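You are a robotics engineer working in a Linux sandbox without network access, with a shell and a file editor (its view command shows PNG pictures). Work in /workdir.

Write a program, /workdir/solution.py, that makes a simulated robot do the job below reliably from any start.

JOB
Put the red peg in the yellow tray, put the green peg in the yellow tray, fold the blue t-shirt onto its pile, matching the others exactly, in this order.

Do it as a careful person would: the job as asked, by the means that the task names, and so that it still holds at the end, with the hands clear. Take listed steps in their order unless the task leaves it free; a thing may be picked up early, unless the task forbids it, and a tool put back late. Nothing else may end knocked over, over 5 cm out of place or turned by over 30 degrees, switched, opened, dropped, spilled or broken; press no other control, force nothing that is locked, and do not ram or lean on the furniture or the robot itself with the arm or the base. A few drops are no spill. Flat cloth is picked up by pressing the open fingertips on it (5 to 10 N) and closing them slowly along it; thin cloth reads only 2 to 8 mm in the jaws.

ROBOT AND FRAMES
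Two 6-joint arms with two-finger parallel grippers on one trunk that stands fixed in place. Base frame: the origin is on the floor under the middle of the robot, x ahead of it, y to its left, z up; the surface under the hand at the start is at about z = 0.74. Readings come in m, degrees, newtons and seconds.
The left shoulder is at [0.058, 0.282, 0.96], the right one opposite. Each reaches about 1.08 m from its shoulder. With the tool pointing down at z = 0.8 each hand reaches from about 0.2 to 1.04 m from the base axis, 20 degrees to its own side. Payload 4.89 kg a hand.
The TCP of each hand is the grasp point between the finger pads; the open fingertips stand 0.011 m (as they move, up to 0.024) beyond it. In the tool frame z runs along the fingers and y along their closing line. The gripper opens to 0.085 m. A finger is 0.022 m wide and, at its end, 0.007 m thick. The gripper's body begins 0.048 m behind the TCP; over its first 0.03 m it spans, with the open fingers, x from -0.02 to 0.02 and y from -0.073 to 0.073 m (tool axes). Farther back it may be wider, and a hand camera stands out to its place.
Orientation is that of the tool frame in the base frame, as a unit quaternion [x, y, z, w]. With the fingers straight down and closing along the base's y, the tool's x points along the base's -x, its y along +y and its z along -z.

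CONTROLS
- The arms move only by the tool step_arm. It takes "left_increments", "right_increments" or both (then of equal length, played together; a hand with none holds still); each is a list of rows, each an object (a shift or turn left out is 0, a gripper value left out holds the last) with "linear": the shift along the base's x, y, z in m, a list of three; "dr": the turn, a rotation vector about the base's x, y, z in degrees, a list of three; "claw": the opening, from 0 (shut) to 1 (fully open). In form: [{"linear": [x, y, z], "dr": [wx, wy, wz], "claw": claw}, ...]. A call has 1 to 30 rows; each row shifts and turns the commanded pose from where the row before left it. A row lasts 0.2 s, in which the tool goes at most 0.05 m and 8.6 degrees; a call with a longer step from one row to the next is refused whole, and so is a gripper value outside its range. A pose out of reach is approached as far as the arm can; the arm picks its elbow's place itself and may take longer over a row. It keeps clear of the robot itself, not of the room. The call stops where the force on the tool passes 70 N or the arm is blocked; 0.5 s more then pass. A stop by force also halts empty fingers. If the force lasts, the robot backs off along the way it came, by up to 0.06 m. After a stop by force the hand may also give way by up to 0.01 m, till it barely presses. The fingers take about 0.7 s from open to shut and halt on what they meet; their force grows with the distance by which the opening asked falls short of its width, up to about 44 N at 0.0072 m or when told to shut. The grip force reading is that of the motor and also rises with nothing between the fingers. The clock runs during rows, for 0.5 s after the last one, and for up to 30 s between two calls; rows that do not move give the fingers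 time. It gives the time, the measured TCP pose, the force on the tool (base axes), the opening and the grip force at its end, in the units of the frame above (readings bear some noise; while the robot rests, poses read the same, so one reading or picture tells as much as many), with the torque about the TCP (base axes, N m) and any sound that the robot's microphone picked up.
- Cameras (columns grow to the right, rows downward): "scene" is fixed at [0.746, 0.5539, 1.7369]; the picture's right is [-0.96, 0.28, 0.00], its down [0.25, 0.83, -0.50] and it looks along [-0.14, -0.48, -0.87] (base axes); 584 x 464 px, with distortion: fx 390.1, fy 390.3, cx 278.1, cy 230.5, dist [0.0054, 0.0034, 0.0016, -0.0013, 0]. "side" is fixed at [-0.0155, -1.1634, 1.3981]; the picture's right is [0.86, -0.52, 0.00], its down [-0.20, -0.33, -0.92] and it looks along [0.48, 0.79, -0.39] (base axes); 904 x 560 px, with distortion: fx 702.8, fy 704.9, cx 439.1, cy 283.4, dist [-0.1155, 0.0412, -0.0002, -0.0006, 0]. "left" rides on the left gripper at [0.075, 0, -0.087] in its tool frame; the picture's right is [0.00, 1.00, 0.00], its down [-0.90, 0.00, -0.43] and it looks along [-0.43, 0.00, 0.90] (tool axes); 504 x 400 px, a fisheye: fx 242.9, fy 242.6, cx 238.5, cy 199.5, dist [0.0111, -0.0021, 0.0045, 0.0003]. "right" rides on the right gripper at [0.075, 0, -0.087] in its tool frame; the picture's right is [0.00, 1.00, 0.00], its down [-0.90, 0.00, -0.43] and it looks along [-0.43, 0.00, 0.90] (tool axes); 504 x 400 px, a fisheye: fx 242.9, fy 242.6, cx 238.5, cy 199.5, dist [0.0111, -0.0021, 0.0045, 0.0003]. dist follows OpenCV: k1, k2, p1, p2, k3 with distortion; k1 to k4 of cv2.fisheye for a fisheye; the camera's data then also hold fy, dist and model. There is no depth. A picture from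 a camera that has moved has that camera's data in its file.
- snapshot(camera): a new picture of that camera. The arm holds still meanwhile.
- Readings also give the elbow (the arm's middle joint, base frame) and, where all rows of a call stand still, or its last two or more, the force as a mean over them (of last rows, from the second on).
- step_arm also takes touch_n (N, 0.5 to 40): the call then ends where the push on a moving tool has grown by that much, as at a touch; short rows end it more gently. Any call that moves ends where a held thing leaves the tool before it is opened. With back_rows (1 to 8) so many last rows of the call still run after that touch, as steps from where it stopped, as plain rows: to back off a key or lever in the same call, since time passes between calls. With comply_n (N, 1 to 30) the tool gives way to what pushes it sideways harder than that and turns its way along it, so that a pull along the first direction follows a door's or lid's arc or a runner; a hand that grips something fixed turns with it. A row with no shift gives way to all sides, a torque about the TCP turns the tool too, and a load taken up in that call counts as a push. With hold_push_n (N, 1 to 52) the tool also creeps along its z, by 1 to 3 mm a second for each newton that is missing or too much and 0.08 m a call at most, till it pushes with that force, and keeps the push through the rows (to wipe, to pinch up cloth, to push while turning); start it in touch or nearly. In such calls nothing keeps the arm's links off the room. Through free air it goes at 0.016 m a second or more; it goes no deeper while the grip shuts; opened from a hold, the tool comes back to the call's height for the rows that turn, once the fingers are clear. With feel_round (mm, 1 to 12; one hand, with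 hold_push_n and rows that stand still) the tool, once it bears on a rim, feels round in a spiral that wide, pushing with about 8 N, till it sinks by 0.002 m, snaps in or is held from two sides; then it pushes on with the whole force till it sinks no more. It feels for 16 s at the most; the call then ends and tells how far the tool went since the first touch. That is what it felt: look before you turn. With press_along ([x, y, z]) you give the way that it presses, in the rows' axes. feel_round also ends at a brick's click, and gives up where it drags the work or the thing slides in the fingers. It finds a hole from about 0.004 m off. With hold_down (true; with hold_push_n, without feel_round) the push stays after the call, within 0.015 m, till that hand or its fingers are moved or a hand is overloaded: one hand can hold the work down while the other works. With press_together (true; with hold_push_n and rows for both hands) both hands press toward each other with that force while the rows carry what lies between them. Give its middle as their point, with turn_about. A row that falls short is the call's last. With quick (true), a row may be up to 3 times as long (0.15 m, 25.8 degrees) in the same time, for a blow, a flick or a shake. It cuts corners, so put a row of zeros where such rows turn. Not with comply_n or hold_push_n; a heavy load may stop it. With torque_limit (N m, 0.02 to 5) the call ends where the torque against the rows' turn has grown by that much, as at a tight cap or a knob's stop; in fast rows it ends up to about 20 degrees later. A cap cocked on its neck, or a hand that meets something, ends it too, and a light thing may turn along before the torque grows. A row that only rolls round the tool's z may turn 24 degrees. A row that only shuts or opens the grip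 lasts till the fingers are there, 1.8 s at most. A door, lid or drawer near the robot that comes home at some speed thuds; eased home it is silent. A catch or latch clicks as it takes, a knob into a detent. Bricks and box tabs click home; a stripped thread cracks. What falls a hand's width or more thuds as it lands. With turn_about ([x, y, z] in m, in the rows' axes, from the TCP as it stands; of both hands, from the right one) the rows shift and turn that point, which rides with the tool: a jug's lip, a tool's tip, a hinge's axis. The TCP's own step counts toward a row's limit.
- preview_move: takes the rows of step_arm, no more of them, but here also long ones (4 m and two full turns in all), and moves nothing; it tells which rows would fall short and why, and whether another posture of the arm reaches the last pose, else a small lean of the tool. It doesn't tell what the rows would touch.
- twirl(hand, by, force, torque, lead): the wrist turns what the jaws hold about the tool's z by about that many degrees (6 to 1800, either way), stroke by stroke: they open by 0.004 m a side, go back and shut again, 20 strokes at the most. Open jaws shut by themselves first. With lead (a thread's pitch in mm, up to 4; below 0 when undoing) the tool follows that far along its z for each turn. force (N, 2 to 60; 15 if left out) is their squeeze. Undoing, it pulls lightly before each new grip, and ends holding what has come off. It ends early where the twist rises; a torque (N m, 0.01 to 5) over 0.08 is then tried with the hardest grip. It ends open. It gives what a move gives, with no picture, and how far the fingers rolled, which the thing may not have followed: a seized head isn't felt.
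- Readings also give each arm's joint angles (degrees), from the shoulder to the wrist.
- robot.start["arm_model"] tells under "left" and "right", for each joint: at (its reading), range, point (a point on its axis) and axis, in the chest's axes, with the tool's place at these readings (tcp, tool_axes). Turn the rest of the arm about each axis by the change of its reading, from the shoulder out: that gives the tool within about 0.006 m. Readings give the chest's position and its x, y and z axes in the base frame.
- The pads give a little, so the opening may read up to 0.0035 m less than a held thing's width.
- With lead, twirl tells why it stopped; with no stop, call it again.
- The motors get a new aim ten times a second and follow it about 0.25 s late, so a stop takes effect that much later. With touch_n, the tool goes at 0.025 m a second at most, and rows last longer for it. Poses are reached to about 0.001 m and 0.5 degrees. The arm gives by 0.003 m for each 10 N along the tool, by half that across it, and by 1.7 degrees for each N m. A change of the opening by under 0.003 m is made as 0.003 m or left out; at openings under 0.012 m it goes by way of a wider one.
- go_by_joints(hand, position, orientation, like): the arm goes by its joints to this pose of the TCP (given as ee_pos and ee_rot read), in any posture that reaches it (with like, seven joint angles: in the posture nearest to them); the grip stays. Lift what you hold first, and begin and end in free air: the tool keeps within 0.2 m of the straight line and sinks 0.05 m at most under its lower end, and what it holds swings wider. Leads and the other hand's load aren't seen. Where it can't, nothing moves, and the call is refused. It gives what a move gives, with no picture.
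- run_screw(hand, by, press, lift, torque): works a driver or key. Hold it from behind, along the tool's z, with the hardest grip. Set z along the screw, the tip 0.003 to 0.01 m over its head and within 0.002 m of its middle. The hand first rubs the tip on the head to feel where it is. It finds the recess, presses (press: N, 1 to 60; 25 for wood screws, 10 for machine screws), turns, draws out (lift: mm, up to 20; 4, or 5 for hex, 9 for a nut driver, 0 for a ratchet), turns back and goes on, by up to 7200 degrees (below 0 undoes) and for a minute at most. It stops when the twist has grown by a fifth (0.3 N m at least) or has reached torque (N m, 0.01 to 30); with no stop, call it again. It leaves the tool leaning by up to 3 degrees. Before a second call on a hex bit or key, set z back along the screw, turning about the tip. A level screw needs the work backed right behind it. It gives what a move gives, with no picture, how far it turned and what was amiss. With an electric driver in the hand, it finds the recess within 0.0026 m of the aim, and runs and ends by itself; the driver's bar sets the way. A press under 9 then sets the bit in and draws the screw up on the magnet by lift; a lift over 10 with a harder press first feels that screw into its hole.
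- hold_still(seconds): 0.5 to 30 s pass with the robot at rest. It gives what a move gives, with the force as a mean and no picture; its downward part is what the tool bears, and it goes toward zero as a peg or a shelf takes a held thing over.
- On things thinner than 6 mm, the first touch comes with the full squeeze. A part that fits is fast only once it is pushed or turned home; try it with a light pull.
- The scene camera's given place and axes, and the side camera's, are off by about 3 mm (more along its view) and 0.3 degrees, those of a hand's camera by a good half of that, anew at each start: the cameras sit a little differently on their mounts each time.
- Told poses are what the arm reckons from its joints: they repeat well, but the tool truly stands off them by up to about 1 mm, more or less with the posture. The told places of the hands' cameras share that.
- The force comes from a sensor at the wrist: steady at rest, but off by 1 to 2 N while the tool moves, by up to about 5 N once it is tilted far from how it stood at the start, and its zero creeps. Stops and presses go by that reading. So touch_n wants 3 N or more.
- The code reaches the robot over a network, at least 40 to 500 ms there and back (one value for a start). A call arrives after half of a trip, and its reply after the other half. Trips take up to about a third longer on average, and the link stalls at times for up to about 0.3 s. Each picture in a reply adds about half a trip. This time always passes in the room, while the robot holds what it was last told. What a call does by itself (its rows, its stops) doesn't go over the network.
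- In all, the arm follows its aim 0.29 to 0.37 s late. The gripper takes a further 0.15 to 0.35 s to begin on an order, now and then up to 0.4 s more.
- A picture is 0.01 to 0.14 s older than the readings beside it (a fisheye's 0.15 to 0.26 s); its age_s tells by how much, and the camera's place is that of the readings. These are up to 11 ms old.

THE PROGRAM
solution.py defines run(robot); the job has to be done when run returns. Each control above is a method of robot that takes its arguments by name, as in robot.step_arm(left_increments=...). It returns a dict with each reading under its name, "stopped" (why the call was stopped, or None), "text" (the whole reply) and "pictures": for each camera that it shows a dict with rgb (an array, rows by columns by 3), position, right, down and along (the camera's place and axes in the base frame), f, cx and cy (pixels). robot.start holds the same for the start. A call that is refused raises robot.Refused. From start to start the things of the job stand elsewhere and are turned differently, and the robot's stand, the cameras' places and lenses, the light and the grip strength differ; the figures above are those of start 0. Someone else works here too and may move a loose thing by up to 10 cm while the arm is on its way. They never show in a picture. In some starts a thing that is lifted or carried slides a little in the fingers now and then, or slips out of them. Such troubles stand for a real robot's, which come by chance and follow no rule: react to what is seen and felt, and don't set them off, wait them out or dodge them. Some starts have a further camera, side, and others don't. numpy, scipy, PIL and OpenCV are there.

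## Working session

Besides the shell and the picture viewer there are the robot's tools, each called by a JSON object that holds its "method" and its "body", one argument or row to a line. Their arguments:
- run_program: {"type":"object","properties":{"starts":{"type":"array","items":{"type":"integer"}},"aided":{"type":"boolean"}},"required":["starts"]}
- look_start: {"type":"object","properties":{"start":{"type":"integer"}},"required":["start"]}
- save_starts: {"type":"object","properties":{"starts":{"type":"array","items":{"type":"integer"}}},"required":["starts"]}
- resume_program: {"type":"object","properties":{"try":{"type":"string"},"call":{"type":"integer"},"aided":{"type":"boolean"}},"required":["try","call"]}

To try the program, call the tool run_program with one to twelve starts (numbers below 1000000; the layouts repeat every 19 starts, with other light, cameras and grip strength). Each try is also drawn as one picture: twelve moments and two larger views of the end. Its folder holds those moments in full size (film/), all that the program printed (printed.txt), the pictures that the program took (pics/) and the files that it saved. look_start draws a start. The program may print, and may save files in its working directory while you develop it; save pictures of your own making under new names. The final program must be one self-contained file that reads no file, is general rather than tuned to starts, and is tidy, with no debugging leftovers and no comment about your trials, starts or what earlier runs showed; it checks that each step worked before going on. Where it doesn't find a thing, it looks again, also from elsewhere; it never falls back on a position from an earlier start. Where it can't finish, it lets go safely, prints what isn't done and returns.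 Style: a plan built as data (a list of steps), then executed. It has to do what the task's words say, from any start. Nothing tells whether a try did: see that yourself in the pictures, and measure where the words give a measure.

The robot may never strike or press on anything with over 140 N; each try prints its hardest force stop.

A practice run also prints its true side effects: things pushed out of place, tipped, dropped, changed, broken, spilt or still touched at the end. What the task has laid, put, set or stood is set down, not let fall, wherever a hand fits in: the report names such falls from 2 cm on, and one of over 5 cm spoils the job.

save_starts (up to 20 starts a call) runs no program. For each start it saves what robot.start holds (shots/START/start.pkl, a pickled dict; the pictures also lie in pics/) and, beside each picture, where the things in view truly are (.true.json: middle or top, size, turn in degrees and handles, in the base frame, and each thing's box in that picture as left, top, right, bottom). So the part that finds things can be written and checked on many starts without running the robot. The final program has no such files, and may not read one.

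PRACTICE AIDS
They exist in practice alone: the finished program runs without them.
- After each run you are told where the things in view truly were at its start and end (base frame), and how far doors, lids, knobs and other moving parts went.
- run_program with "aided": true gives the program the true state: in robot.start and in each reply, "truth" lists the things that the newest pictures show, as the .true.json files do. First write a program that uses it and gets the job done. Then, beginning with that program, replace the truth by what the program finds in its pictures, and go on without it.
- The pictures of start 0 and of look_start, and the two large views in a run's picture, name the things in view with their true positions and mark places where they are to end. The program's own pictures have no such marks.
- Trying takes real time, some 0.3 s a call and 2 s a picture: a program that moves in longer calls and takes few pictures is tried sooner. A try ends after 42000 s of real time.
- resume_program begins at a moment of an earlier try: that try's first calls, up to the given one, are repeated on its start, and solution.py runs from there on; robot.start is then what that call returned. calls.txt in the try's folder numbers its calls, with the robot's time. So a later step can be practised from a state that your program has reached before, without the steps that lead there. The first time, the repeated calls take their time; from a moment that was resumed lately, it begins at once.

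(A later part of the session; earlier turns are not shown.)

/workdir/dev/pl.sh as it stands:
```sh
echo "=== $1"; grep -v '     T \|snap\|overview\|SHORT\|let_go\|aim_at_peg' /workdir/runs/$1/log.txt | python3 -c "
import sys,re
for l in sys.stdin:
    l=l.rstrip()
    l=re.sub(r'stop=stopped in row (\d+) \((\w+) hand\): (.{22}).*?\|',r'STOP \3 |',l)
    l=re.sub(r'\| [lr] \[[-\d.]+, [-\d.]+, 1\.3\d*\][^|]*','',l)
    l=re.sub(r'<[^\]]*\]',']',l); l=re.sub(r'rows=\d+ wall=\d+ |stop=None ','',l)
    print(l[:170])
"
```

```bash
cd /workdir; for s in 1021 1020 1015; do sh dev/pl.sh 036_start$s | grep -v "close_on_peg\|look_into_tray\]\|way \[\|carry_peg\|put_peg_down" | cut -c1-150; done | head -220
```

```text
=== 036_start1021
V ['cloth', 'rim']
STAGE survey
survey [ 0.41   1.202  0.59  -1.   ] Box([0.9275, -0.5938], -90.0, [0.1325, 0.12]) Box([0.6578, -0.58], 1.1, [0.3471, 0.2751])
STAGE pegs
   peg red Box([0.8176, 0.3477], -69.2, [0.0758, 0.0293]) -> Box([0.8185, 0.3503], -67.5, [0.0761, 0.0233])
   lean 0 room 0.126 cloth False
   spot [0.89458476 0.1       ] 31.925561718887927
   peg red Box([0.8909, 0.0979], 33.2, [0.0714, 0.0244]) -> Box([0.8937, 0.0962], 33.0, [0.0787, 0.0222])
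   lean 20 room 0.114 cloth False
   DROPPED cloth [ 0.705 -0.16 ]
   peg red Box([0.6984, -0.1623], 11.5, [0.0647, 0.0176]) -> Box([0.7051, -0.1638], 20.5, [0.0806, 0.0228])
   lean 0 room 0.0 cloth True
   DROPPED rim [0.007 0.065]
   in tray Box([0.9292, -0.591], -90.0, [0.129, 0.108]) 3 1411
   peg red Box([0.9414, -0.5058], -4.4, [0.083, 0.0259]) -> Box([0.9404, -0.5031], -3.6, [0.0803, 0.0205])
   lean 0 room 0.024 cloth False
63 [draw_peg] t=96.1 | r [0.94, -0.5, 0.815] F [-0.4, 0.5, 0.4] w 0.0 ff 18.6
64 [draw_peg] t=98.6 STOP the force on the tool  | r [0.94, -0.5, 0.781] F [0.1, 0.1, 1.6] w 0.0 ff 13.6
65 [draw_peg] t=101.0 | r [0.94, -0.445, 0.779] F [-0.5, 0.1, -0.3] w 0.0 ff 18.0
66 [draw_peg] t=102.5 | r [0.94, -0.445, 0.879] F [-0.5, 0.6, -0.2] w 0.0 ff 18.9
   in tray Box([0.93, -0.5918], -90.0, [0.128, 0.107]) 0 1453
   peg red Box([0.9412, -0.4981], -1.9, [0.0828, 0.0228]) -> Box([0.9408, -0.495], -1.7, [0.0794, 0.0196])
   lean 0 room 0.033 cloth False
77 [draw_peg] t=114.7 | r [0.941, -0.492, 0.817] F [-0.4, 0.3, 0.2] w 0.0 ff 18.5
78 [draw_peg] t=117.2 STOP the force on the tool  | r [0.941, -0.492, 0.781] F [-0.8, 0.8, 1.2] w 0.0 ff 13.1
79 [draw_peg] t=119.5 | r [0.941, -0.436, 0.78] F [0.1, -0.5, 0.6] w 0.0 ff 18.4
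80 [draw_peg] t=120.9 | r [0.941, -0.436, 0.879] F [-0.5, 0.1, -0.8] w 0.0 ff 18.9
   in tray Box([0.93, -0.5918], -90.0, [0.128, 0.107]) 0 1454
   peg red Box([0.9425, -0.4909], -1.1, [0.0802, 0.0228]) -> Box([0.943, -0.4854], 0.0, [0.079, 0.019])
   lean 0 room 0.042 cloth False
95 [tray_in_place] t=140.6 | r [0.995, -0.592, 0.81] F [-0.2, 0.4, -0.6] w 0.0161 ff 22.6
   tray Box([0.93, -0.5918], -90.0, [0.128, 0.107]) -> [(Box([0.932, -0.5928], -90.0, [0.13, 0.108]), np.float64(1.0))]
   in tray Box([0.93, -0.592], -90.0, [0.127, 0.107]) 1303 0
STAGE pegs
   peg green Box([0.7957, 0.2089], -27.1, [0.0581, 0.0169]) -> Box([0.7932, 0.2111], -28.2, [0.0736, 0.0215])
   lean 0 room 0.106 cloth False
   spot [0.89458476 0.1       ] 31.925561718887927
   peg green Box([0.8984, 0.1008], 28.1, [0.0559, 0.0157]) -> Box([0.8961, 0.1001], 30.9, [0.0729, 0.0202])
   lean 0 room 0.13 cloth False
   spot [0.89458476 0.1       ] 31.925561718887927
   peg green Box([0.8976, 0.1011], 29.4, [0.0546, 0.0155]) -> Box([0.8939, 0.0993], 32.1, [0.0736, 0.0206])
   lean 0 room 0.128 cloth False
   spot [0.89458476 0.1       ] 31.925561718887927
   peg green Box([0.8988, 0.1003], 30.6, [0.0558, 0.0155]) -> Box([0.8956, 0.0989], 33.6, [0.0735, 0.0203])
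   lean 0 room 0.13 cloth False
   spot [0.89458476 0.1       ] 31.925561718887927
   peg green Box([0.9003, 0.1014], 33.2, [0.0548, 0.0159]) -> Box([0.8954, 0.0986], 34.4, [0.0728, 0.02])
   lean 0 room 0.129 cloth False
   spot [0.89458476 0.1       ] 31.925561718887927
   peg green Box([0.8983, 0.1023], 29.7, [0.0571, 0.0161]) -> Box([0.8956, 0.1004], 32.1, [0.0739, 0.0208])
   lean 0 room 0.13 cloth False
   spot [0.89458476 0.1       ] 31.925561718887927
   peg green Box([0.8979, 0.0995], 32.8, [0.0554, 0.0159]) -> Box([0.8945, 0.0976], 33.2, [0.0766, 0.0216])
   lean 20 room 3.4028234e+35 cloth False
211 [tray_in_place] t=319.9 | r [0.986, -0.595, 0.811] F [0.2, 2.3, -0.9] w 0.0175 ff 22.7
   tray Box([0.9275, -0.5925], -90.0, [0.13, 0.12]) -> [(Box([0.9355, -0.5915], -90.0, [0.13, 0.116]), np.float64(1.0))]
   in tray Box([0.9295, -0.591], -90.0, [0.129, 0.108]) 836 0
STAGE spread_shirt
=== 036_start1020
V ['out', 'rim', 'out', 'rim']
STAGE survey
survey [ 0.347  1.097  0.592 -1.   ] Box([0.8262, -0.595], -90.0, [0.135, 0.1175]) Box([0.564, -0.5926], 1.1, [0.3499, 0.2769])
STAGE pegs
   peg red Box([0.6444, 0.3407], 84.9, [0.0724, 0.024]) -> Box([0.6467, 0.3446], 83.6, [0.0769, 0.0219])
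   lean 20 room 0.117 cloth False
   DROPPED out [0.001 0.073]
   in tray Box([0.83, -0.5938], -90.0, [0.13, 0.108]) 0 916
   peg red Box([0.8266, -0.5127], -6.3, [0.0745, 0.027]) -> Box([0.8287, -0.5085], -6.5, [0.0767, 0.0247])
   lean 0 room 0.021 cloth False
23 [draw_peg] t=38.5 | r [0.829, -0.506, 0.817] F [0.3, 0.0, 0.2] w 0.0 ff 22.3
24 [draw_peg] t=41.2 STOP the force on the tool  | r [0.829, -0.505, 0.78] F [0.5, 0.3, 1.7] w 0.0 ff 17.8
25 [draw_peg] t=43.6 | r [0.828, -0.451, 0.778] F [0.3, -0.5, 0.3] w 0.0 ff 22.5
26 [draw_peg] t=45.0 | r [0.829, -0.451, 0.878] F [0.5, 0.1, -0.4] w 0.0 ff 22.7
   in tray Box([0.8295, -0.595], -90.0, [0.128, 0.107]) 0 1225
   peg red Box([0.8254, -0.4876], -6.7, [0.0716, 0.0232]) -> Box([0.8288, -0.4833], -6.2, [0.0756, 0.0225])
   lean 0 room 0.048 cloth False
   DROPPED rim [0.01  0.067]
   in tray Box([0.8297, -0.5938], -90.0, [0.129, 0.107]) 0 1356
   peg red Box([0.8684, -0.4979], 21.6, [0.0822, 0.0266]) -> Box([0.87, -0.4921], 23.5, [0.0802, 0.0197])
   lean 0 room 0.038 cloth False
   in tray Box([0.83, -0.5955], -90.0, [0.129, 0.108]) 0 1350
   peg red Box([0.8668, -0.4965], 21.6, [0.0831, 0.0267]) -> Box([0.8702, -0.4919], 22.9, [0.0805, 0.0195])
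   lean 0 room 0.04 cloth False
   DROPPED out [-0.005  0.086]
   in tray Box([0.83, -0.5959], -90.0, [0.13, 0.108]) 0 1174
   peg red Box([0.8253, -0.5168], -9.3, [0.0834, 0.0288]) -> Box([0.8253, -0.5109], -5.5, [0.0809, 0.0208])
   lean 0 room 0.021 cloth False
74 [draw_peg] t=114.8 | r [0.824, -0.508, 0.816] F [0.2, 0.0, 0.1] w 0.0 ff 22.4
75 [draw_peg] t=117.3 STOP the force on the tool  | r [0.824, -0.507, 0.781] F [-0.2, 0.1, 1.2] w 0.0 ff 17.7
76 [draw_peg] t=119.7 | r [0.824, -0.452, 0.779] F [0.4, -0.2, -0.2] w 0.0 ff 22.2
77 [draw_peg] t=121.0 | r [0.824, -0.452, 0.879] F [-0.1, 0.2, -0.5] w 0.0 ff 22.8
   in tray Box([0.8297, -0.5958], -90.0, [0.129, 0.108]) 0 1236
   peg red Box([0.8273, -0.5092], -6.7, [0.0818, 0.0273]) -> Box([0.826, -0.5045], -4.1, [0.0795, 0.0204])
   lean 0 room 0.028 cloth False
85 [draw_peg] t=131.5 | r [0.826, -0.502, 0.816] F [0.3, 0.2, -0.1] w 0.0 ff 22.8
86 [draw_peg] t=134.0 STOP the force on the tool  | r [0.826, -0.502, 0.781] F [0.1, 0.2, 1.9] w 0.0 ff 18.2
87 [draw_peg] t=136.4 | r [0.826, -0.447, 0.779] F [0.4, -0.4, -0.3] w 0.0 ff 22.8
88 [draw_peg] t=137.8 | r [0.826, -0.447, 0.879] F [0.1, 0.2, -0.4] w 0.0 ff 22.2
   in tray Box([0.8299, -0.5963], 89.2, [0.1293, 0.1082]) 0 1400
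   peg red Box([0.8286, -0.5007], -3.8, [0.0831, 0.0249]) -> Box([0.8272, -0.4956], -2.4, [0.0794, 0.0197])
   lean 0 room 0.036 cloth False
   in tray Box([0.83, -0.5995], -90.0, [0.129, 0.108]) 0 1325
   peg red Box([0.8276, -0.5002], -4.1, [0.0811, 0.0242]) -> Box([0.8275, -0.4957], -2.3, [0.0801, 0.0193])
   lean 0 room 0.04 cloth False
   DROPPED rim [0.01  0.061]
   in tray Box([0.8305, -0.6015], 89.3, [0.1286, 0.1085]) 1081 0
STAGE pegs
   peg green Box([0.7616, 0.23], -18.0, [0.0617, 0.0183]) -> Box([0.758, 0.2309], -19.7, [0.0752, 0.0219])
   lean 0 room 0.18 cloth False
   spot [ 0.80749982 -0.075     ] 24.775145888123465
   peg green Box([0.8055, -0.0785], 26.6, [0.0649, 0.0201]) -> Box([0.8054, -0.0781], 25.6, [0.075, 0.0215])
   lean 0 room 0.076 cloth False
141 [tray_in_place] t=226.0 | r [0.89, -0.601, 0.811] F [0.2, 0.1, -0.5] w 0.0175 ff 28.3
   tray Box([0.825, -0.6013], -90.0, [0.1375, 0.12]) -> [(Box([0.83, -0.6022], -90.0, [0.13, 0.11]), np.float64(1.0))]
   in tray Box([0.8302, -0.601], 88.6, [0.1282, 0.1078]) 898 0
STAGE spread_shirt
=== 036_start1015
V ['rim', 'out', 'rim', 'far']
STAGE survey
survey [ 0.35   1.107  0.64  -0.955] Box([0.8312, -0.5438], -90.0, [0.1375, 0.1225]) Box([0.5611, -0.5492], 4.1, [0.3543, 0.2793])
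STAGE pegs
   peg red Box([0.8864, 0.2311], -48.9, [0.0713, 0.0261]) -> Box([0.8843, 0.2317], -47.9, [0.0753, 0.0227])
   lean 0 room 0.126 cloth False
   spot [ 0.83499982 -0.025     ] 27.0069177087349
   peg red Box([0.8334, -0.0285], 24.2, [0.0769, 0.0276]) -> Box([0.8331, -0.0271], 28.2, [0.0785, 0.0225])
   lean 0 room 0.076 cloth False
   DROPPED rim [0.033 0.063]
   in tray Box([0.8302, -0.5408], -90.0, [0.132, 0.112]) 1317 486
33 [nudge_off_rim] t=65.6 | r [0.901, -0.446, 0.853] F [-0.3, -0.2, 0.2] w 0.0 ff 15.8
34 [nudge_off_rim] t=70.1 | r [0.857, -0.503, 0.883] F [-0.6, 0.2, -0.6] w 0.0 ff 16.5
   in tray Box([0.8305, -0.5403], -90.0, [0.133, 0.112]) 1363 0
STAGE pegs
   peg green Box([0.7459, 0.2013], -61.3, [0.068, 0.0228]) -> Box([0.7434, 0.2008], -60.5, [0.073, 0.0211])
   lean 0 room 0.099 cloth False
   spot [ 0.83499982 -0.025     ] 27.0069177087349
   peg green Box([0.8379, -0.0286], 24.7, [0.0714, 0.0243]) -> Box([0.8366, -0.0259], 27.3, [0.077, 0.022])
   lean 0 room 0.08 cloth False
   DROPPED out [-0.005  0.088]
   in tray Box([0.8305, -0.5393], -90.0, [0.136, 0.112]) 0 939
   peg green Box([0.8412, -0.4616], 0.9, [0.0675, 0.0227]) -> Box([0.8405, -0.457], 2.6, [0.0768, 0.0224])
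   lean 0 room 0.015 cloth False
71 [draw_peg] t=144.5 | r [0.839, -0.453, 0.817] F [-0.3, 0.0, 0.9] w 0.0 ff 16.9
72 [draw_peg] t=147.3 | r [0.839, -0.454, 0.772] F [-0.2, -0.1, 1.3] w 0.0 ff 16.0
73 [draw_peg] t=150.0 | r [0.839, -0.399, 0.77] F [0.0, -0.4, 0.2] w 0.0 ff 15.7
74 [draw_peg] t=151.6 | r [0.839, -0.399, 0.87] F [-0.2, -0.3, -0.4] w 0.0 ff 16.5
   in tray Box([0.8303, -0.5405], -90.0, [0.133, 0.112]) 0 1161
   peg green Box([0.8965, -0.4514], 5.1, [0.0634, 0.0204]) -> Box([0.8977, -0.4484], 2.7, [0.0767, 0.0214])
   lean 0 room 0.028 cloth False
82 [draw_peg] t=164.4 | r [0.897, -0.445, 0.817] F [-0.2, -0.5, 1.1] w 0.0 ff 15.7
83 [draw_peg] t=167.3 STOP the force on the tool  | r [0.897, -0.445, 0.78] F [-0.7, 0.4, 1.7] w 0.0 ff 10.4
84 [draw_peg] t=170.0 | r [0.911, -0.392, 0.778] F [-0.7, -0.9, 0.8] w 0.0 ff 15.3
85 [draw_peg] t=171.6 | r [0.91, -0.392, 0.878] F [0.7, -0.6, -0.1] w 0.0 ff 15.7
   in tray Box([0.83, -0.5403], -90.0, [0.133, 0.111]) 0 1255
   peg green Box([0.9053, -0.4277], 4.1, [0.0657, 0.0185]) -> Box([0.9056, -0.4244], 2.8, [0.0768, 0.0221])
   lean 0 room 0.054 cloth False
   DROPPED rim [0.013 0.064]
   in tray Box([0.8302, -0.5413], -90.0, [0.133, 0.112]) 0 1222
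   peg green Box([0.8547, -0.4227], 17.2, [0.0798, 0.023]) -> Box([0.8513, -0.42], 19.1, [0.0813, 0.019])
   lean 0 room 0.056 cloth False
   DROPPED far [ 0.071 -0.001]
   in tray Box([0.8302, -0.5413], -90.0, [0.133, 0.112]) 0 1439
   peg green Box([0.9326, -0.5204], 54.5, [0.0756, 0.0296]) -> Box([0.9284, -0.5155], 57.9, [0.0811, 0.0189])
   lean 0 room 0.043 cloth False
125 [tray_in_place] t=248.3 | r [0.896, -0.541, 0.81] F [-0.4, 0.3, 0.3] w 0.0161 ff 19.9
   tray Box([0.8302, -0.5413], -90.0, [0.133, 0.112]) -> [(Box([0.8302, -0.5403], -90.0, [0.138, 0.116]), np.float64(1.0))]
   in tray Box([0.8305, -0.5408], -90.0, [0.132, 0.112]) 1229 0
STAGE spread_shirt
```

```bash
cd /workdir; cat dev/p1_base.py; cat dev/e22.py; cat dev/f.py; cat dev/build.sh dev/final.sh
```

```text
"""Put two pegs in a tray, then fold a t-shirt onto its pile.

Lengths are in metres and angles in degrees, all in the base frame. A heading
is an angle about the vertical, counted from the x axis.
"""
from collections import namedtuple

import cv2
import numpy as np
from scipy.ndimage import map_coordinates
from scipy.optimize import minimize
from scipy.spatial.transform import Rotation
from scipy.stats import theilslopes

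HANDS = ("left", "right")
TABLE = 0.74
TIPS = 0.024  # how far the nearly shut fingertips stand beyond the TCP
OPENING = 0.085
MOST_LEAN = 76.0
ROW_SHIFT, ROW_TURN, CALL_ROWS = 0.049, 8.5, 30


class Unfinished(Exception):
    """A step could not be completed."""


def expect(condition, flaw):
    if not condition or INJECT(flaw):  # dev
        raise Unfinished(flaw)  # dev
    if not condition:
        raise Unfinished(flaw)


# ---------------------------------------------------------------- geometry

def way(heading):
    return np.array([np.cos(np.radians(heading)), np.sin(np.radians(heading))])


def heading_of(vector):
    return float(np.degrees(np.arctan2(vector[1], vector[0])))


def wrap(angle, period=360.0):
    return (angle + period / 2) % period - period / 2


def at(point, z):
    return np.array([point[0], point[1], z])


def length(vector):
    return float(np.linalg.norm(vector))


class Frame:
    """Level axes at a point: the first along a heading, the second to its left."""

    def __init__(self, origin, heading):
        self.origin, self.heading = np.array(origin[:2], float), heading
        self.axes = np.array([way(heading), way(heading + 90)])

    def point(self, along, left=0.0):
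        return self.origin + np.array([along, left]) @ self.axes

    def local(self, points):
        return (np.asarray(points) - self.origin) @ self.axes.T


def tool(yaw=0.0, lean=0.0, toward=0.0):
    """Fingers down and closing across the heading yaw, their tips leaned toward a heading."""
    tilt = Rotation.from_rotvec(np.radians(lean) * np.append(way(toward - 90), 0))
    return tilt * Rotation.from_euler("z", yaw, degrees=True) * Rotation.from_quat([0, 1, 0, 0])


def arm_base(hand):
    return np.array([0.06, 0.42 if hand == "left" else -0.42, 0.96])


def reaches(hand, pos, rot, spare=0.022):
    """Whether upper arm and forearm span the way to this tool pose with this much to spare."""
    fingers = rot.apply([0, 0, 1])
    wrist = pos - 0.242 * fingers - arm_base(hand)
    swing = np.degrees(np.arcsin(min(0.134 / length(wrist[:2]), 1)))
    plane = heading_of(wrist) + (swing if hand == "left" else -swing)
    link = np.cross(fingers, np.append(way(plane + 90), 0))
    forearm_end = wrist - 0.1 * link / length(link)
    return np.hypot(forearm_end[:2] @ way(plane), forearm_end[2]) <= 0.817 - spare


def longest_lean(hand, pos):
    """The lean, and the heading of it, with which the hand reaches farthest toward pos."""
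    offset = pos - arm_base(hand)
    return min(70 + heading_of((length(offset[:2]), offset[2])), MOST_LEAN), heading_of(offset)


def leaned(hand, pos, yaw, lean=0.0, toward=0.0, spare=0.022, beyond=0.0):
    """The given tool orientation, leaned outward as far as the arm needs to bring a point this far
    beyond the TCP to pos, or None."""
    most, outward = longest_lean(hand, pos)
    for share in np.linspace(0, 1, 39):
        total = (1 - share) * lean * way(toward) + share * most * way(outward)
        rot = tool(yaw, length(total), heading_of(total))
        if reaches(hand, pos - beyond * rot.apply([0, 0, 1]), rot, spare):
            return rot
    return None


# ---------------------------------------------------------------- motion

Aim = namedtuple("Aim", "pos rot claw", defaults=(None, None, None))


def claw(width):
    return min(width / OPENING, 1.0)


class Arms:
    """Moves the hands through aims and keeps track of their commanded poses."""

    def __init__(self, robot):
        self.robot = robot
        self.reading = robot.start
        self.pos, self.rot, self.missed = {}, {}, 0.0
        self.take_readings()

    def take_readings(self):
        for hand in HANDS:
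            self.pos[hand] = np.array(self.reading[hand + "_ee_pos"])
            self.rot[hand] = Rotation.from_quat(self.reading[hand + "_ee_rot"])

    def width(self, hand):
        return self.reading[hand + "_grip_width"]

    def squeeze(self, hand):
        return self.reading[hand + "_finger_force"]

    def force(self, hand):
        return np.array(self.reading[hand + "_ft_force"])

    def move(self, paths, step=ROW_SHIFT, **options):
        """Take the hands through their lists of aims, in step. True if they arrived."""
        swivel = ROW_TURN * max(step / ROW_SHIFT, 1)
        if step > ROW_SHIFT:
            options["quick"] = True
        rows = {hand: [] for hand in paths}
        pos, rot = dict(self.pos), dict(self.rot)
        for aims in zip(*paths.values()):
            legs = {}
            for hand, aim in zip(paths, aims):
                shift = np.zeros(3) if aim.pos is None else aim.pos - pos[hand]
                turn = Rotation.identity() if aim.rot is None else aim.rot * rot[hand].inv()
                pos[hand], rot[hand] = pos[hand] + shift, turn * rot[hand]
                legs[hand] = shift, turn.as_rotvec(degrees=True), aim.claw
            count = max(1, *(int(np.ceil(max(length(shift) / step, length(turn) / swivel)))
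                             for shift, turn, _ in legs.values()))
            for hand, (shift, turn, opening) in legs.items():
                row = {"linear": (shift / count).tolist(), "dr": (turn / count).tolist()}
                rows[hand] += [row if opening is None else {**row, "claw": opening}] * count
        for first in range(0, len(next(iter(rows.values()))), CALL_ROWS):
            wall = time.time()  # dev
            self.reading = self.robot.step_arm(
                **{hand + "_increments": rows[hand][first:first + CALL_ROWS] for hand in paths}, **options)
            log_call(self.reading, wall, len(rows[hand]))  # dev
            if self.reading["stopped"]:
                break
        self.missed = max(length(pos[hand] - self.reading[hand + "_ee_pos"]) for hand in paths)
        if self.reading["stopped"] or self.missed > 0.012:
            log("   SHORT", round(self.missed, 3), " / ".join(l for l in self.reading["text"].splitlines() if "short" in l or "joints allow" in l or "reach" in l)[:400])  # dev
            self.take_readings()
            return False
        self.pos, self.rot = pos, rot
        return True

    def go(self, hand, *aims, **options):
        return self.move({hand: aims}, **options)

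    def picture(self, camera):
        reply = self.robot.snapshot(camera=camera)
        log_snap(reply, camera)  # dev
        return reply["pictures"][camera]




real_carry_peg = carry_peg
def BEGIN(job):
    V.clear(); V['stop'] = 'spread_shirt'
    V['rng'] = np.random.default_rng(int(job.arms.robot.start['pictures']['scene']['rgb'].sum()) % 100003)
    V['drops'] = list(DROPS[V['rng'].integers(len(DROPS))]); log('V', V['drops'])
    return 0
def carry_peg(job, hand, aims):
    if hand == 'right' and V['drops'] and abs(aims[-1].pos[1] - job.tray.origin[1] - 0.14) < 0.02:
        kind = V['drops'].pop(0); u = V['rng'].uniform
        if kind == 'cloth':
            top = Top(job.pictures, TABLE + 0.005); sh = loose_shirt(job, top)
            pts = sh.points[(sh.points[:, 0] > sh.points[:, 0].mean()) & (sh.points[:, 1] < 0.15) & (sh.depth[sh.mask] > 0.05)]; p = pts[V['rng'].integers(len(pts))]
            if real_carry_peg(job, hand, [hover(hand, p, TABLE + 0.1, 20.0)]):
                job.arms.go(hand, Aim(claw=0.5)); log('   DROPPED', kind, p.round(3))
            return False
        if kind and real_carry_peg(job, hand, aims):
            d = dict(out=(u(-.02, .04), u(.072, .088)), rim=(u(0, .04), u(.058, .068)), far=(u(.03, .075), u(-.01, .05)))[kind]
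            job.arms.go(hand, hover(hand, job.tray.origin + d, TABLE + 0.07, u(-12, 12)), Aim(claw=0.5), step=0.03); log('   DROPPED', kind, np.round(d, 3))
        if kind: return False
    return real_carry_peg(job, hand, aims)
DROPS = [('out', 'rim', 'far', 'rim'), ('rim', 'out', 'rim', 'far'), ('rim', 'far', 'out', 'rim'), ('out', 'rim', 'out', 'rim'), ('cloth', 'rim')]
MOST_PEG_MOVES = 20
cd /workdir/dev; cat p0_dev.py p1_base.py p2_see.py p2b_shape.py p3_pegs.py p4_shirt.py p5_plan.py "$@" > ../solution.py
cd /workdir/dev; cat p1_base.py p2_see.py p2b_shape.py p3_pegs.py p4_shirt.py p5_plan.py | grep -v '# dev$' | python3 -c "
import re,sys
s=sys.stdin.read()
s=re.sub(r'\n{4,}','\n\n\n',s).rstrip()+'\n'
open('/workdir/solution.py','w').write(s)"
```

```bash
cd /workdir; ls runs | grep 036; sh dev/pl.sh 036_start1013 | head -50 | cut -c1-150; grep -n "def hold" -A14 dev/p4_shirt.py; for d in runs/036_start*; do echo $d $(grep -c "lean .* room" $d/log.txt) $(grep -c "   spot" $d/log.txt) $(grep -c DROPPED $d/log.txt) $(grep -c "draw_peg" $d/log.txt); done
```

```text
036_start1007
036_start1008
036_start1009
036_start1010
036_start1013
036_start1014
036_start1015
036_start1016
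036_start1018
036_start1019
036_start1020
036_start1021
=== 036_start1013
V ['cloth', 'rim']
STAGE survey
survey [ 0.232  1.155  0.695 -0.903] Box([0.8787, -0.4938], -90.0, [0.1325, 0.1225]) Box([0.6055, -0.4724], -2.2, [0.3497, 0.2779])
STAGE pegs
   peg red Box([0.7435, 0.2824], -62.9, [0.0749, 0.0257]) -> Box([0.7407, 0.2798], -67.7, [0.0797, 0.024])
   lean 0 room 0.009 cloth False
9 [draw_peg] t=11.3 | l [0.742, 0.28, 0.816] F [0.0, -0.1, 0.6] w 0.0 ff 29.2 
10 [draw_peg] t=14.0 STOP the force on the tool  | l [0.743, 0.28, 0.78] F [-0.2, -0.1, 1.8] w 0.0 ff 27.1 
11 [draw_peg] t=16.6 | l [0.79, 0.309, 0.778] F [-0.2, -0.1, 0.1] w 0.0 ff 29.4 
12 [draw_peg] t=18.1 | l [0.79, 0.309, 0.878] F [0.3, 0.2, -0.3] w 0.0 ff 30.4 
   peg red Box([0.7565, 0.2876], -68.6, [0.0725, 0.0283]) -> Box([0.7548, 0.2886], -69.9, [0.0776, 0.024])
   lean 0 room 0.014 cloth False
18 [draw_peg] t=27.9 | l [0.756, 0.29, 0.816] F [0.0, 0.2, 0.3] w 0.0 ff 29.8 
19 [draw_peg] t=30.6 STOP the force on the tool  | l [0.756, 0.29, 0.78] F [-0.2, -0.2, 1.7] w 0.0 ff 27.0 
20 [draw_peg] t=33.2 | l [0.803, 0.318, 0.778] F [-0.3, 0.2, 0.3] w 0.0 ff 29.5 
21 [draw_peg] t=34.8 | l [0.804, 0.318, 0.878] F [-0.1, -0.2, -0.3] w 0.0 ff 29.7 
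   peg red Box([0.773, 0.2975], -69.3, [0.074, 0.0289]) -> Box([0.7713, 0.2987], -70.5, [0.0774, 0.024])
   lean 0 room 0.033 cloth False
27 [draw_peg] t=44.7 | l [0.774, 0.301, 0.816] F [-0.2, 0.0, 0.5] w 0.0 ff 29.4 
28 [draw_peg] t=47.4 STOP the force on the tool  | l [0.774, 0.3, 0.78] F [-0.5, -0.4, 2.1] w 0.0 ff 29.8 
29 [draw_peg] t=50.0 | l [0.826, 0.315, 0.778] F [-0.4, -0.3, 0.2] w 0.0 ff 29.8 
30 [draw_peg] t=51.5 | l [0.827, 0.315, 0.877] F [-0.1, 0.4, 0.0] w 0.0 ff 29.5 
   peg red Box([0.7776, 0.2976], -70.3, [0.0762, 0.0309]) -> Box([0.7761, 0.298], -69.9, [0.077, 0.0238])
   lean 0 room 0.036 cloth False
36 [close_on_peg] t=61.0 | l [0.777, 0.298, 0.811] F [0.0, -0.2, 0.4] w 0.0464 ff 0.1 
37 [close_on_peg] t=63.8 | l [0.777, 0.298, 0.767] F [-0.2, 0.1, 0.8] w 0.0464 ff 0.0 
38 [close_on_peg] t=66.2 | l [0.777, 0.298, 0.767] F [-0.2, 0.0, 1.0] w 0.0172 ff 36.1 
   spot [0.89249993 0.1       ] 31.98991683419314
   way [([0.836, 0.199, 0.795], 0), ([0.892, 0.1, 0.795], 0)]
39 [carry_peg] t=70.7 | l [0.893, 0.099, 0.795] F [-0.4, 0.2, 0.0] w 0.0172 ff 37.1 
40 [put_peg_down] t=73.2 STOP the force on the tool  | l [0.893, 0.099, 0.767] F [-0.2, 0.2, 1.3] w 0.0172 ff 37.0 
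   peg red Box([0.8939, 0.0952], 30.7, [0.0755, 0.0292]) -> Box([0.8917, 0.0986], 32.5, [0.0792, 0.0228])
   lean 20 room 0.09 cloth False
48 [close_on_peg] t=87.9 | r [0.886, 0.097, 0.814] F [-0.4, 0.0, -0.4] w 0.0464 ff 0.0
49 [close_on_peg] t=90.7 | r [0.886, 0.097, 0.769] F [-1.0, -0.7, 0.1] w 0.046 ff 0.1
50 [close_on_peg] t=92.6 | r [0.886, 0.096, 0.769] F [-0.5, -0.1, 0.4] w 0.0172 ff 37.1
   way [([0.66, 0.055, 0.84], 0)]
51 [carry_peg] t=95.8 | r [0.659, 0.055, 0.839] F [-0.3, -0.2, 0.1] w 0.0172 ff 36.9
52 [carry_peg] t=97.5 | r [0.659, 0.056, 0.84] F [-0.3, 0.0, 0.4] w 0.0428 ff 0.1
   DROPPED cloth [0.66  0.055]
   peg red Box([0.6334, 0.0512], 3.9, [0.0682, 0.0215]) -> Box([0.632, 0.0591], 6.3, [0.0797, 0.0216])
   lean 0 room 0.0 cloth True
60 [close_on_peg] t=112.8 | r [0.632, 0.059, 0.811] F [-0.4, -0.1, 0.1] w 0.046 ff 0.1
61 [close_on_peg] t=115.9 STOP the force on the tool  | r [0.632, 0.06, 0.77] F [-0.9, -0.4, 2.9] w 0.046 ff 0.3
62 [close_on_peg] t=117.0 | r [0.632, 0.06, 0.777] F [-0.5, -0.1, -0.2] w 0.046 ff 0.1
63 [close_on_peg] t=120.5 | r [0.632, 0.06, 0.777] F [-0.5, 0.0, 0.3] w 0.0172 ff 31.0
   way [([0.897, -0.354, 0.842], 0)]
64 [carry_peg] t=125.4 | r [0.897, -0.353, 0.841] F [-0.6, 0.5, 0.2] w 0.0172 ff 31.0
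65 [carry_peg] t=127.8 | r [0.896, -0.434, 0.809] F [-0.5, -0.1, 0.2] w 0.0428 ff 0.0
12:def hold(hand, tip, yaw, lean=0.0, toward=0.0, spare=0.022):
13-    """The aim that puts the fingertips at tip, leaning as asked or as the reach demands."""
14-    rot = leaned(hand, tip, yaw, lean, toward, spare, FINGERTIP) or tool(yaw, *longest_lean(hand, tip))
15-    return Aim(tip - FINGERTIP * rot.apply([0, 0, 1]), rot)
16-
17-
18-def angles_of(rot):
19-    """The yaw, the lean and the heading of the lean of a tool orientation."""
20-    fingers = rot.apply([0, 0, 1])
21-    lean, toward = heading_of((-fingers[2], length(fingers[:2]))), heading_of(fingers)
22-    return -(tool(0, lean, toward).inv() * rot).as_rotvec(degrees=True)[2], lean, toward
23-
24-
25-def fingertips(arms, hand):
26-    return arms.pos[hand] + FINGERTIP * arms.rot[hand].apply([0, 0, 1])
runs/036_start1007 9 2 4 12
runs/036_start1008 22 2 3 68
runs/036_start1009 6 1 4 4
runs/036_start1010 4 2 2 0
runs/036_start1013 7 1 2 12
runs/036_start1014 6 1 2 0
runs/036_start1015 9 2 4 8
runs/036_start1016 4 1 2 0
runs/036_start1018 5 1 2 0
runs/036_start1019 6 1 4 0
runs/036_start1020 11 1 4 12
runs/036_start1021 13 7 2 8
```

```bash
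cd /workdir; cat dev/p2_see.py; cat dev/p5_plan.py
```

```text
# ---------------------------------------------------------------- seeing

def fisheye_pixels(picture, points):
    """Where points show in a hand camera, and which of them the open gripper leaves in view."""
    offset = points - np.asarray(picture["position"], np.float32)
    right, down, along = (offset @ np.asarray(picture[axis], np.float32) for axis in ("right", "down", "along"))
    off_axis = np.hypot(right, down)
    angle = np.arctan2(off_axis, along)
    scale = angle * (1 + angle ** 2 * np.polyval(picture["dist"][::-1], angle ** 2)) / np.maximum(off_axis, 1e-6)
    right, down = right * scale, down * scale
    column, row = right * picture["f"] + picture["cx"], down * picture["fy"] + picture["cy"]
    clear = (down < 0.12) | ((np.abs(right) < 0.3) & (down < 0.5))
    inside = (angle < 1.0) & (row > 1) & (column > 1) & (column < picture["rgb"].shape[1] - 2)
    return column.astype(np.float32), row.astype(np.float32), clear & inside


class Top:
    """Hand camera pictures drawn onto the level plane z, each spot from the nearest camera."""

    def __init__(self, pictures, z, low=(0.15, -1.0), high=(1.3, 1.0), cell=0.0025):
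        self.low, self.cell = np.array(low, float), cell
        x, y = np.meshgrid(*(np.arange(a, b, cell, dtype=np.float32) for a, b in zip(low, high)), indexing="ij")
        self.xy = np.dstack([x, y])
        spots = np.dstack([x, y, np.full_like(x, z)])
        rgb = np.zeros(spots.shape, np.uint8)
        nearest = np.full(x.shape, np.inf)
        for picture in pictures:
            column, row, clear = fisheye_pixels(picture, spots)
            distance = np.hypot(x - picture["position"][0], y - picture["position"][1])
            better = clear & (distance < nearest)
            rgb[better] = cv2.remap(np.ascontiguousarray(picture["rgb"]), column, row, cv2.INTER_LINEAR)[better]
            nearest[better] = distance[better]
        self.rgb, self.seen = rgb, np.isfinite(nearest)
        red, green, blue = cv2.split(cv2.GaussianBlur(rgb.astype(np.float32), (0, 0), 0.7) + 4)
        lit = self.seen & (red + green + blue > 60)
        self.colour = {
            "blue": lit & (blue > 1.6 * red) & (blue > 1.2 * green),
            "red": lit & (green < 0.6 * red) & (blue < 0.7 * red),
            "green": lit & (green > 1.15 * red) & (green > 1.25 * blue),
            "yellow": lit & (blue < 0.33 * green) & (green > 0.65 * red) & (green < 1.1 * red),
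            "wood": lit & (red > 1.3 * blue) & (green > 0.65 * red) & (green < 1.02 * red),
        }
        self.cloth = filled(self.colour["blue"])

    @classmethod
    def around(cls, pictures, z, point, radius, cell=0.001):
        return cls(pictures, z, np.asarray(point[:2]) - radius, np.asarray(point[:2]) + radius, cell)

    def patches(self, mask, least_area):
        """The connected parts of a mask that are large enough, largest first."""
        _, labels, stats, _ = cv2.connectedComponentsWithStats(mask.astype(np.uint8))
        areas = stats[1:, cv2.CC_STAT_AREA] * self.cell ** 2
        return [labels == index + 1 for index in np.argsort(-areas) if areas[index] >= least_area]

    def grown(self, mask, margin):
        return self.distance_to(mask) <= margin

    def distance_to(self, mask):
        return cv2.distanceTransform((~mask).astype(np.uint8), cv2.DIST_L2, 5) * self.cell

    def outline(self, mask):
        contours, _ = cv2.findContours(mask.astype(np.uint8), cv2.RETR_EXTERNAL, cv2.CHAIN_APPROX_NONE)
        return self.low + self.cell * max(contours, key=len)[:, 0, ::-1]

    def sample(self, image, points):
        index = np.round((np.asarray(points) - self.low) / self.cell).astype(int)
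        index = np.clip(index, 0, np.array(image.shape[:2]) - 1)
        return image[index[..., 0], index[..., 1]]

    def prints(self):
        """The printed patches on cloth: holes in the blue that are mostly white."""
        white = self.rgb.min(axis=2) > 1.8 * np.median(self.rgb[self.colour["blue"]][:, 0]) + 20
        holes = self.grown(self.cloth & ~self.colour["blue"], 0.012) & self.cloth
        return [part for part in self.patches(holes, 0.004) if white[part].mean() > 0.08]


def filled(mask):
    contours, _ = cv2.findContours(mask.astype(np.uint8), cv2.RETR_EXTERNAL, cv2.CHAIN_APPROX_SIMPLE)
    return cv2.drawContours(np.zeros(mask.shape, np.uint8), contours, -1, 1, cv2.FILLED) > 0


def without_specks(mask):
    return cv2.medianBlur(mask.astype(np.uint8), 3) > 0


class Box(Frame):
    """A rectangle: a frame at its middle and its size along the frame's axes."""

    def __init__(self, origin, heading, size):
        super().__init__(origin, heading)
        self.size = np.array(size, float)

    @classmethod
    def around(cls, points, heading):
        frame = Frame(points[0], heading)
        local = frame.local(points)
        low, high = local.min(axis=0), local.max(axis=0)
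        return cls(frame.point(*(low + high) / 2), heading, high - low)

    @classmethod
    def tightest(cls, points):
        """The smallest rectangle around the points, its first axis along its longer side."""
        _, (first, second), angle = cv2.minAreaRect(np.float32(points) * 1000)
        return cls.around(points, wrap(angle if first >= second else angle + 90, 180))

    def holds(self, points, margin=0.0):
        return (np.abs(self.local(points)) <= self.size / 2 + margin).all(axis=-1)

    def __repr__(self): return f"Box({self.origin.round(4).tolist()}, {self.heading:.1f}, {self.size.round(4).tolist()})"  # dev


Table = namedtuple("Table", "near far left right")


def find_table(top):
    parts = top.patches(top.colour["wood"] | top.colour["yellow"] | top.cloth, 0.3)
    if not parts:
        return None
    x, y = top.xy[parts[0]].T
    return Table(*np.percentile(x, [0.2, 99.9]), *np.percentile(y, [99.9, 0.1]))


def find_tray(top):
    for part in top.patches(top.colour["yellow"] & ~top.cloth, 0.004):
        if top.seen[top.grown(part, 0.004)].all():
            return Box.tightest(top.xy[part])
    return None


def find_peg(top, colour, table):
    mask = top.colour[colour] & (top.xy[..., 1] < table.left) & (top.xy[..., 1] > table.right)
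    for printed in top.prints() if top.cloth.any() else ():
        mask &= ~printed
    for part in top.patches(top.grown(mask, 0.003), 0.0004):
        points = top.xy[part & mask]
        peg = Box.around(points, wrap(heading_of(np.linalg.eigh(np.cov(points.T))[1][:, 1]), 180))
        if 0.025 < peg.size[0] < 0.11 and peg.size[1] < 0.045:
            return peg
    return None


def find_pile(top):
    """The folded shirts: a printed blue rectangle. Its first axis points to the collar."""
    for part in top.patches(top.cloth, 0.05):
        pile = Box.tightest(top.xy[part])
        marks = [top.xy[printed].mean(axis=0) for printed in top.prints() if part[printed].all()]
        if marks and part.sum() * top.cell ** 2 > 0.88 * pile.size.prod():
            toward_print = pile.local(marks[0])[0] > 0
            return Box(pile.origin, wrap(pile.heading + 180 * toward_print), pile.size)
    return None


# ---------------------------------------------------------------- the plan

Step = namedtuple("Step", "name action fallback", defaults=(None,))  # fallback: where to go on after a failure

PLAN = [
    Step("survey the table", survey),
    Step("put the red peg in the tray", lambda job: put_peg_in_tray(job, "red")),
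    Step("put the green peg in the tray", lambda job: put_peg_in_tray(job, "green")),
    Step("spread the shirt", spread_shirt, "spread the shirt"),
    Step("check that it lies flat", check_flat, "spread the shirt"),
    Step("fold the first side", fold_first_side, "check that it lies flat"),
    Step("check the first fold", check_first_fold, "spread the shirt"),
    Step("fold the second side", fold_second_side, "check the first fold"),
    Step("check the second fold", check_second_fold, "spread the shirt"),
    Step("fold the shirt in half", fold_in_half, "check the second fold"),
    Step("check the half fold", check_half_fold),
    Step("slide the shirt within reach", slide_bundle, "check the half fold"),
    Step("slide the pile within reach", bring_pile_near, "check the half fold"),
    Step("lay the shirt on the pile", lay_on_pile, "check the half fold"),
    Step("slide the pile back", put_pile_back),
    Step("pat the shoulders flat", pat_shoulders),
    Step("check the result", check_result),
]
MOST_SETBACKS = 6


def let_go_safely(job):
    """Lay down whatever the hands hold, drawing it over the table clear of the front edge, then open and raise them."""
    arms = job.arms
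    arms.take_readings()
    holding = [hand for hand in HANDS if arms.width(hand) < 0.03]
    if not holding or job.table is None:
        return
    x, _, z = np.mean([fingertips(arms, hand) for hand in holding], axis=0)
    descent = max(z - PILE_TOP - 0.03, 0)
    inward = max(job.table.near + 0.08 - x, 0)
    draw = np.clip(job.table.near + (0.15 if x > job.table.near + 0.3 else 0.33) - x - inward,
                   -0.8 * descent, 0.8 * descent)
    arms.move({hand: [hold(hand, fingertips(arms, hand) + shift, *angles_of(arms.rot[hand]))
                      for shift in ([inward, 0, 0], [inward + draw, 0, -descent])] for hand in holding}, 0.04)
    release(job, *holding)


def run(robot):
    job = Job(robot)
    names = [step.name for step in PLAN]
    index = setbacks = 0
    index = BEGIN(job)  # dev
    while index < len(PLAN):
        step = PLAN[index]
        try:
            DEV["stage"] = {"<lambda>": "pegs"}.get(step.action.__name__, step.action.__name__); log("STAGE", DEV["stage"])  # dev
            if V.get("stop") == DEV["stage"] and not V.get("inject"): return  # dev
            step.action(job)
            index += 1
        except (Unfinished, robot.Refused) as trouble:
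            print(f"Could not {step.name}: {trouble}.")
            log("   SETBACK", step.name, trouble)  # dev
            let_go_safely(job)
            setbacks += 1
            if step.fallback is None or setbacks > MOST_SETBACKS:
                print("Not done: " + "; ".join(names[index:]) + ".")
                return
            index = names.index(step.fallback)
    print("Both pegs are in the tray and the shirt is folded on its pile.")
```

```bash
cd /workdir; cat dev/p0_dev.py; sed -n 1,40p dev/offline.py; ls runs/036_start1013/pics | head; ls -d runs/0[23]* | tr '\n' ' '
```

```text
import time, sys
DEV = {'truth': [], 'n': 0}
def log(*a):
    with open('log.txt', 'a') as f: print(*a, file=f)
def log_truth(r):
    if r.get('truth'): DEV['truth'] = r['truth']
    for th in r.get('truth') or []:
        if th.get('name') == 'blue t-shirt' and DEV.get('T') != th:
            DEV['T'] = th; log('     T', th['own_corners'], th['neck'], th['lies_open'], th['top_z'], th['corners'], {k: v for k, v in th.items() if k not in ('name', 'centre', 'corners', 'top_z', 'own_corners', 'lies_open', 'neck', 'box')} or '')
def log_call(l, wall, n):
    DEV['n'] += 1; f = sys._getframe(2); names = []
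    while f and f.f_code.co_name != 'run' and len(names) < 3:
        if f.f_code.co_name not in ('go', 'move'): names.append(f.f_code.co_name)
        f = f.f_back
    DEV['last'] = '<'.join(names)
    log(f"{DEV['n']} [{DEV['last']}] t={l['t']:.1f} rows={n} wall={time.time()-wall:.0f} stop={l['stopped']}", *[f"| {h[0]} {np.round(l[h + '_ee_pos'], 3).tolist()} F {l[h + '_ft_force']} w {l[h + '_grip_width']} ff {l[h + '_finger_force']}" for h in ('left', 'right')])
    log_truth(l)
def log_snap(r, c):
    DEV['n'] += 1; log(DEV['n'], 'snap', c); log_truth(r)
def peek(job, *cams):
    for c in cams or ('scene', 'side'):
        if c in job.arms.robot.start['pictures']: job.arms.picture(c)
def note(f):
    try: log(*f())
    except Exception as e: log('   note failed', repr(e))
V = {}
def INJECT(flaw):
    if flaw in V.get('inject', []): V['inject'].remove(flaw); log('   INJECTED', flaw); return True
STARTS = {0.5833: 0, 0.5542: 1, 0.6604: 2, 0.6826: 3, 0.614: 4, 0.5296: 5, 0.5288: 6, 0.4187: 7, 0.6126: 8, 0.6709: 9, 0.5623: 10, 0.5207: 11, 0.6293: 12, 0.6236: 13, 0.6528: 14, 0.6049: 15, 0.6354: 16, 0.6657: 17, 0.5907: 18}
VARIANTS = {}
def BEGIN(job):
    import copy
    V.clear(); V.update(V0); V.update(copy.deepcopy(VARIANTS.get(STARTS.get(job.arms.robot.start['left_ee_pos'][0]), {}))); log('V', V)
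    if 'DRY' in globals(): DRY_SURVEY(job); return 3
    return 0
V0 = dict(V)
"""run the checks on saved pictures"""
import os,sys; from vv import *
src=open('/workdir/solution.py').read(); os.chdir('/workdir/tmp'); G={}; exec(src,G)
G['peek']=lambda *a:None; L=[]; G['log']=lambda *a:L.append(' '.join(map(str,a))); G['note']=lambda f:G['log'](*f())
class J: pass
def pics_of(r,s,st,k=0):
    sn=[n for n,c in snaps(r,s,st) if c in('left','right')]
    return [load(P(r,s,n)) for n in sn[k:k+2]]
def overview(job,shift): return G['Top'](job.pictures,.745)
G['overview']=overview
class Stop(Exception): pass
def stop(*a,**k): raise Stop
G['take_cloth']=stop
def attempt(f,job):
    try: G[f](job)
    except Stop: pass
    except G['Unfinished'] as e: L.append(f'   !!!!! {f}: {e}')
for rs in sys.argv[1:]:
    r,s=rs.split('/'); print('==',rs); job=J(); job.hem=None; job.arms=None; L.clear()
    l=[l for l in open(f'/workdir/runs/{r}_start{s}/log.txt') if l.startswith('survey')][0]
    job.table=G['Table'](*map(float,re.search(r'\[(.*?)\]',l)[1].split())); job.tray,job.pile=[eval(b,G) for b in re.findall(r'Box\(.*?\)',l)]; job.pile_home=job.pile.origin
    try:
        job.pictures=pics_of(r,s,'spread_shirt'); attempt('spread_shirt',job)
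        for st,f in (('fold_first_side','check_flat'),('fold_second_side','check_first_fold'),('fold_in_half','check_second_fold')):
            job.pictures=pics_of(r,s,st); attempt(f,job)
        attempt('fold_in_half',job)
        job.pictures=pics_of(r,s,'slide_bundle') or pics_of(r,s,'lay_on_pile')
        if not pics_of(r,s,'slide_bundle'): attempt('see_pile',job)
        attempt('check_half_fold',job)
        sn=[n for st in('lay_on_pile','put_pile_back') for n,c in snaps(r,s,st) if c=='right']
        job.arms=J(); job.arms.move=lambda *a:0; job.arms.picture=lambda h:load(P(r,s,sn[-1])); job.pile=G['Box'](job.pile_home,job.pile.heading,job.pile.size); attempt('check_result',job)
    except Exception as e: L.append(repr(e))
    print('\n'.join(l for l in L if 'grip' not in l and (not os.environ.get('F') or re.search(os.environ['F'],l))))
000_left.json
000_left.png
000_right.json
000_right.png
000_scene.json
000_scene.png
000_side.json
000_side.png
002_left.json
002_left.png
runs/020_start20 runs/020_start21 runs/020_start23 runs/020_start25 runs/020_start32 runs/020_start37 runs/021_start0 runs/021_start10 runs/021_start13 runs/021_start14 runs/021_start5 runs/021_start9 runs/022_start1 runs/022_start11 runs/022_start12 runs/022_start2 runs/022_start4 runs/022_start7 runs/023_start22 runs/023_start27 runs/023_start33 runs/023_start39 runs/023_start40 runs/023_start53 runs/024_start39 runs/025_start39 runs/026_start39 runs/027_start24 runs/027_start26 runs/027_start28 runs/027_start29 runs/027_start30 runs/027_start35 runs/028_start0 runs/028_start10 runs/028_start14 runs/028_start16 runs/028_start4 runs/028_start6 runs/029_start0 runs/029_start10 runs/029_start14 runs/029_start16 runs/029_start4 runs/029_start6 runs/030_start0 runs/030_start12 runs/030_start13 runs/030_start17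 runs/030_start18 runs/030_start5 runs/031_start14 runs/031_start16 runs/031_start2 runs/031_start4 runs/031_start6 runs/031_start8 runs/032_start16 runs/033_start16 runs/034_start42 runs/034_start43 runs/034_start44 runs/034_start52 runs/034_start54 runs/034_start56 runs/035_start1007 runs/035_start1009 runs/035_start1011 runs/035_start1012 runs/035_start1013 runs/035_start1016 runs/035_start1017 runs/035_start1019 runs/035_start1021 runs/035_start1023 runs/035_start1024 runs/035_start1025 runs/036_start1007 runs/036_start1008 runs/036_start1009 runs/036_start1010 runs/036_start1013 runs/036_start1014 runs/036_start1015 runs/036_start1016 runs/036_start1018 runs/036_start1019 runs/036_start1020 runs/036_start1021 
```

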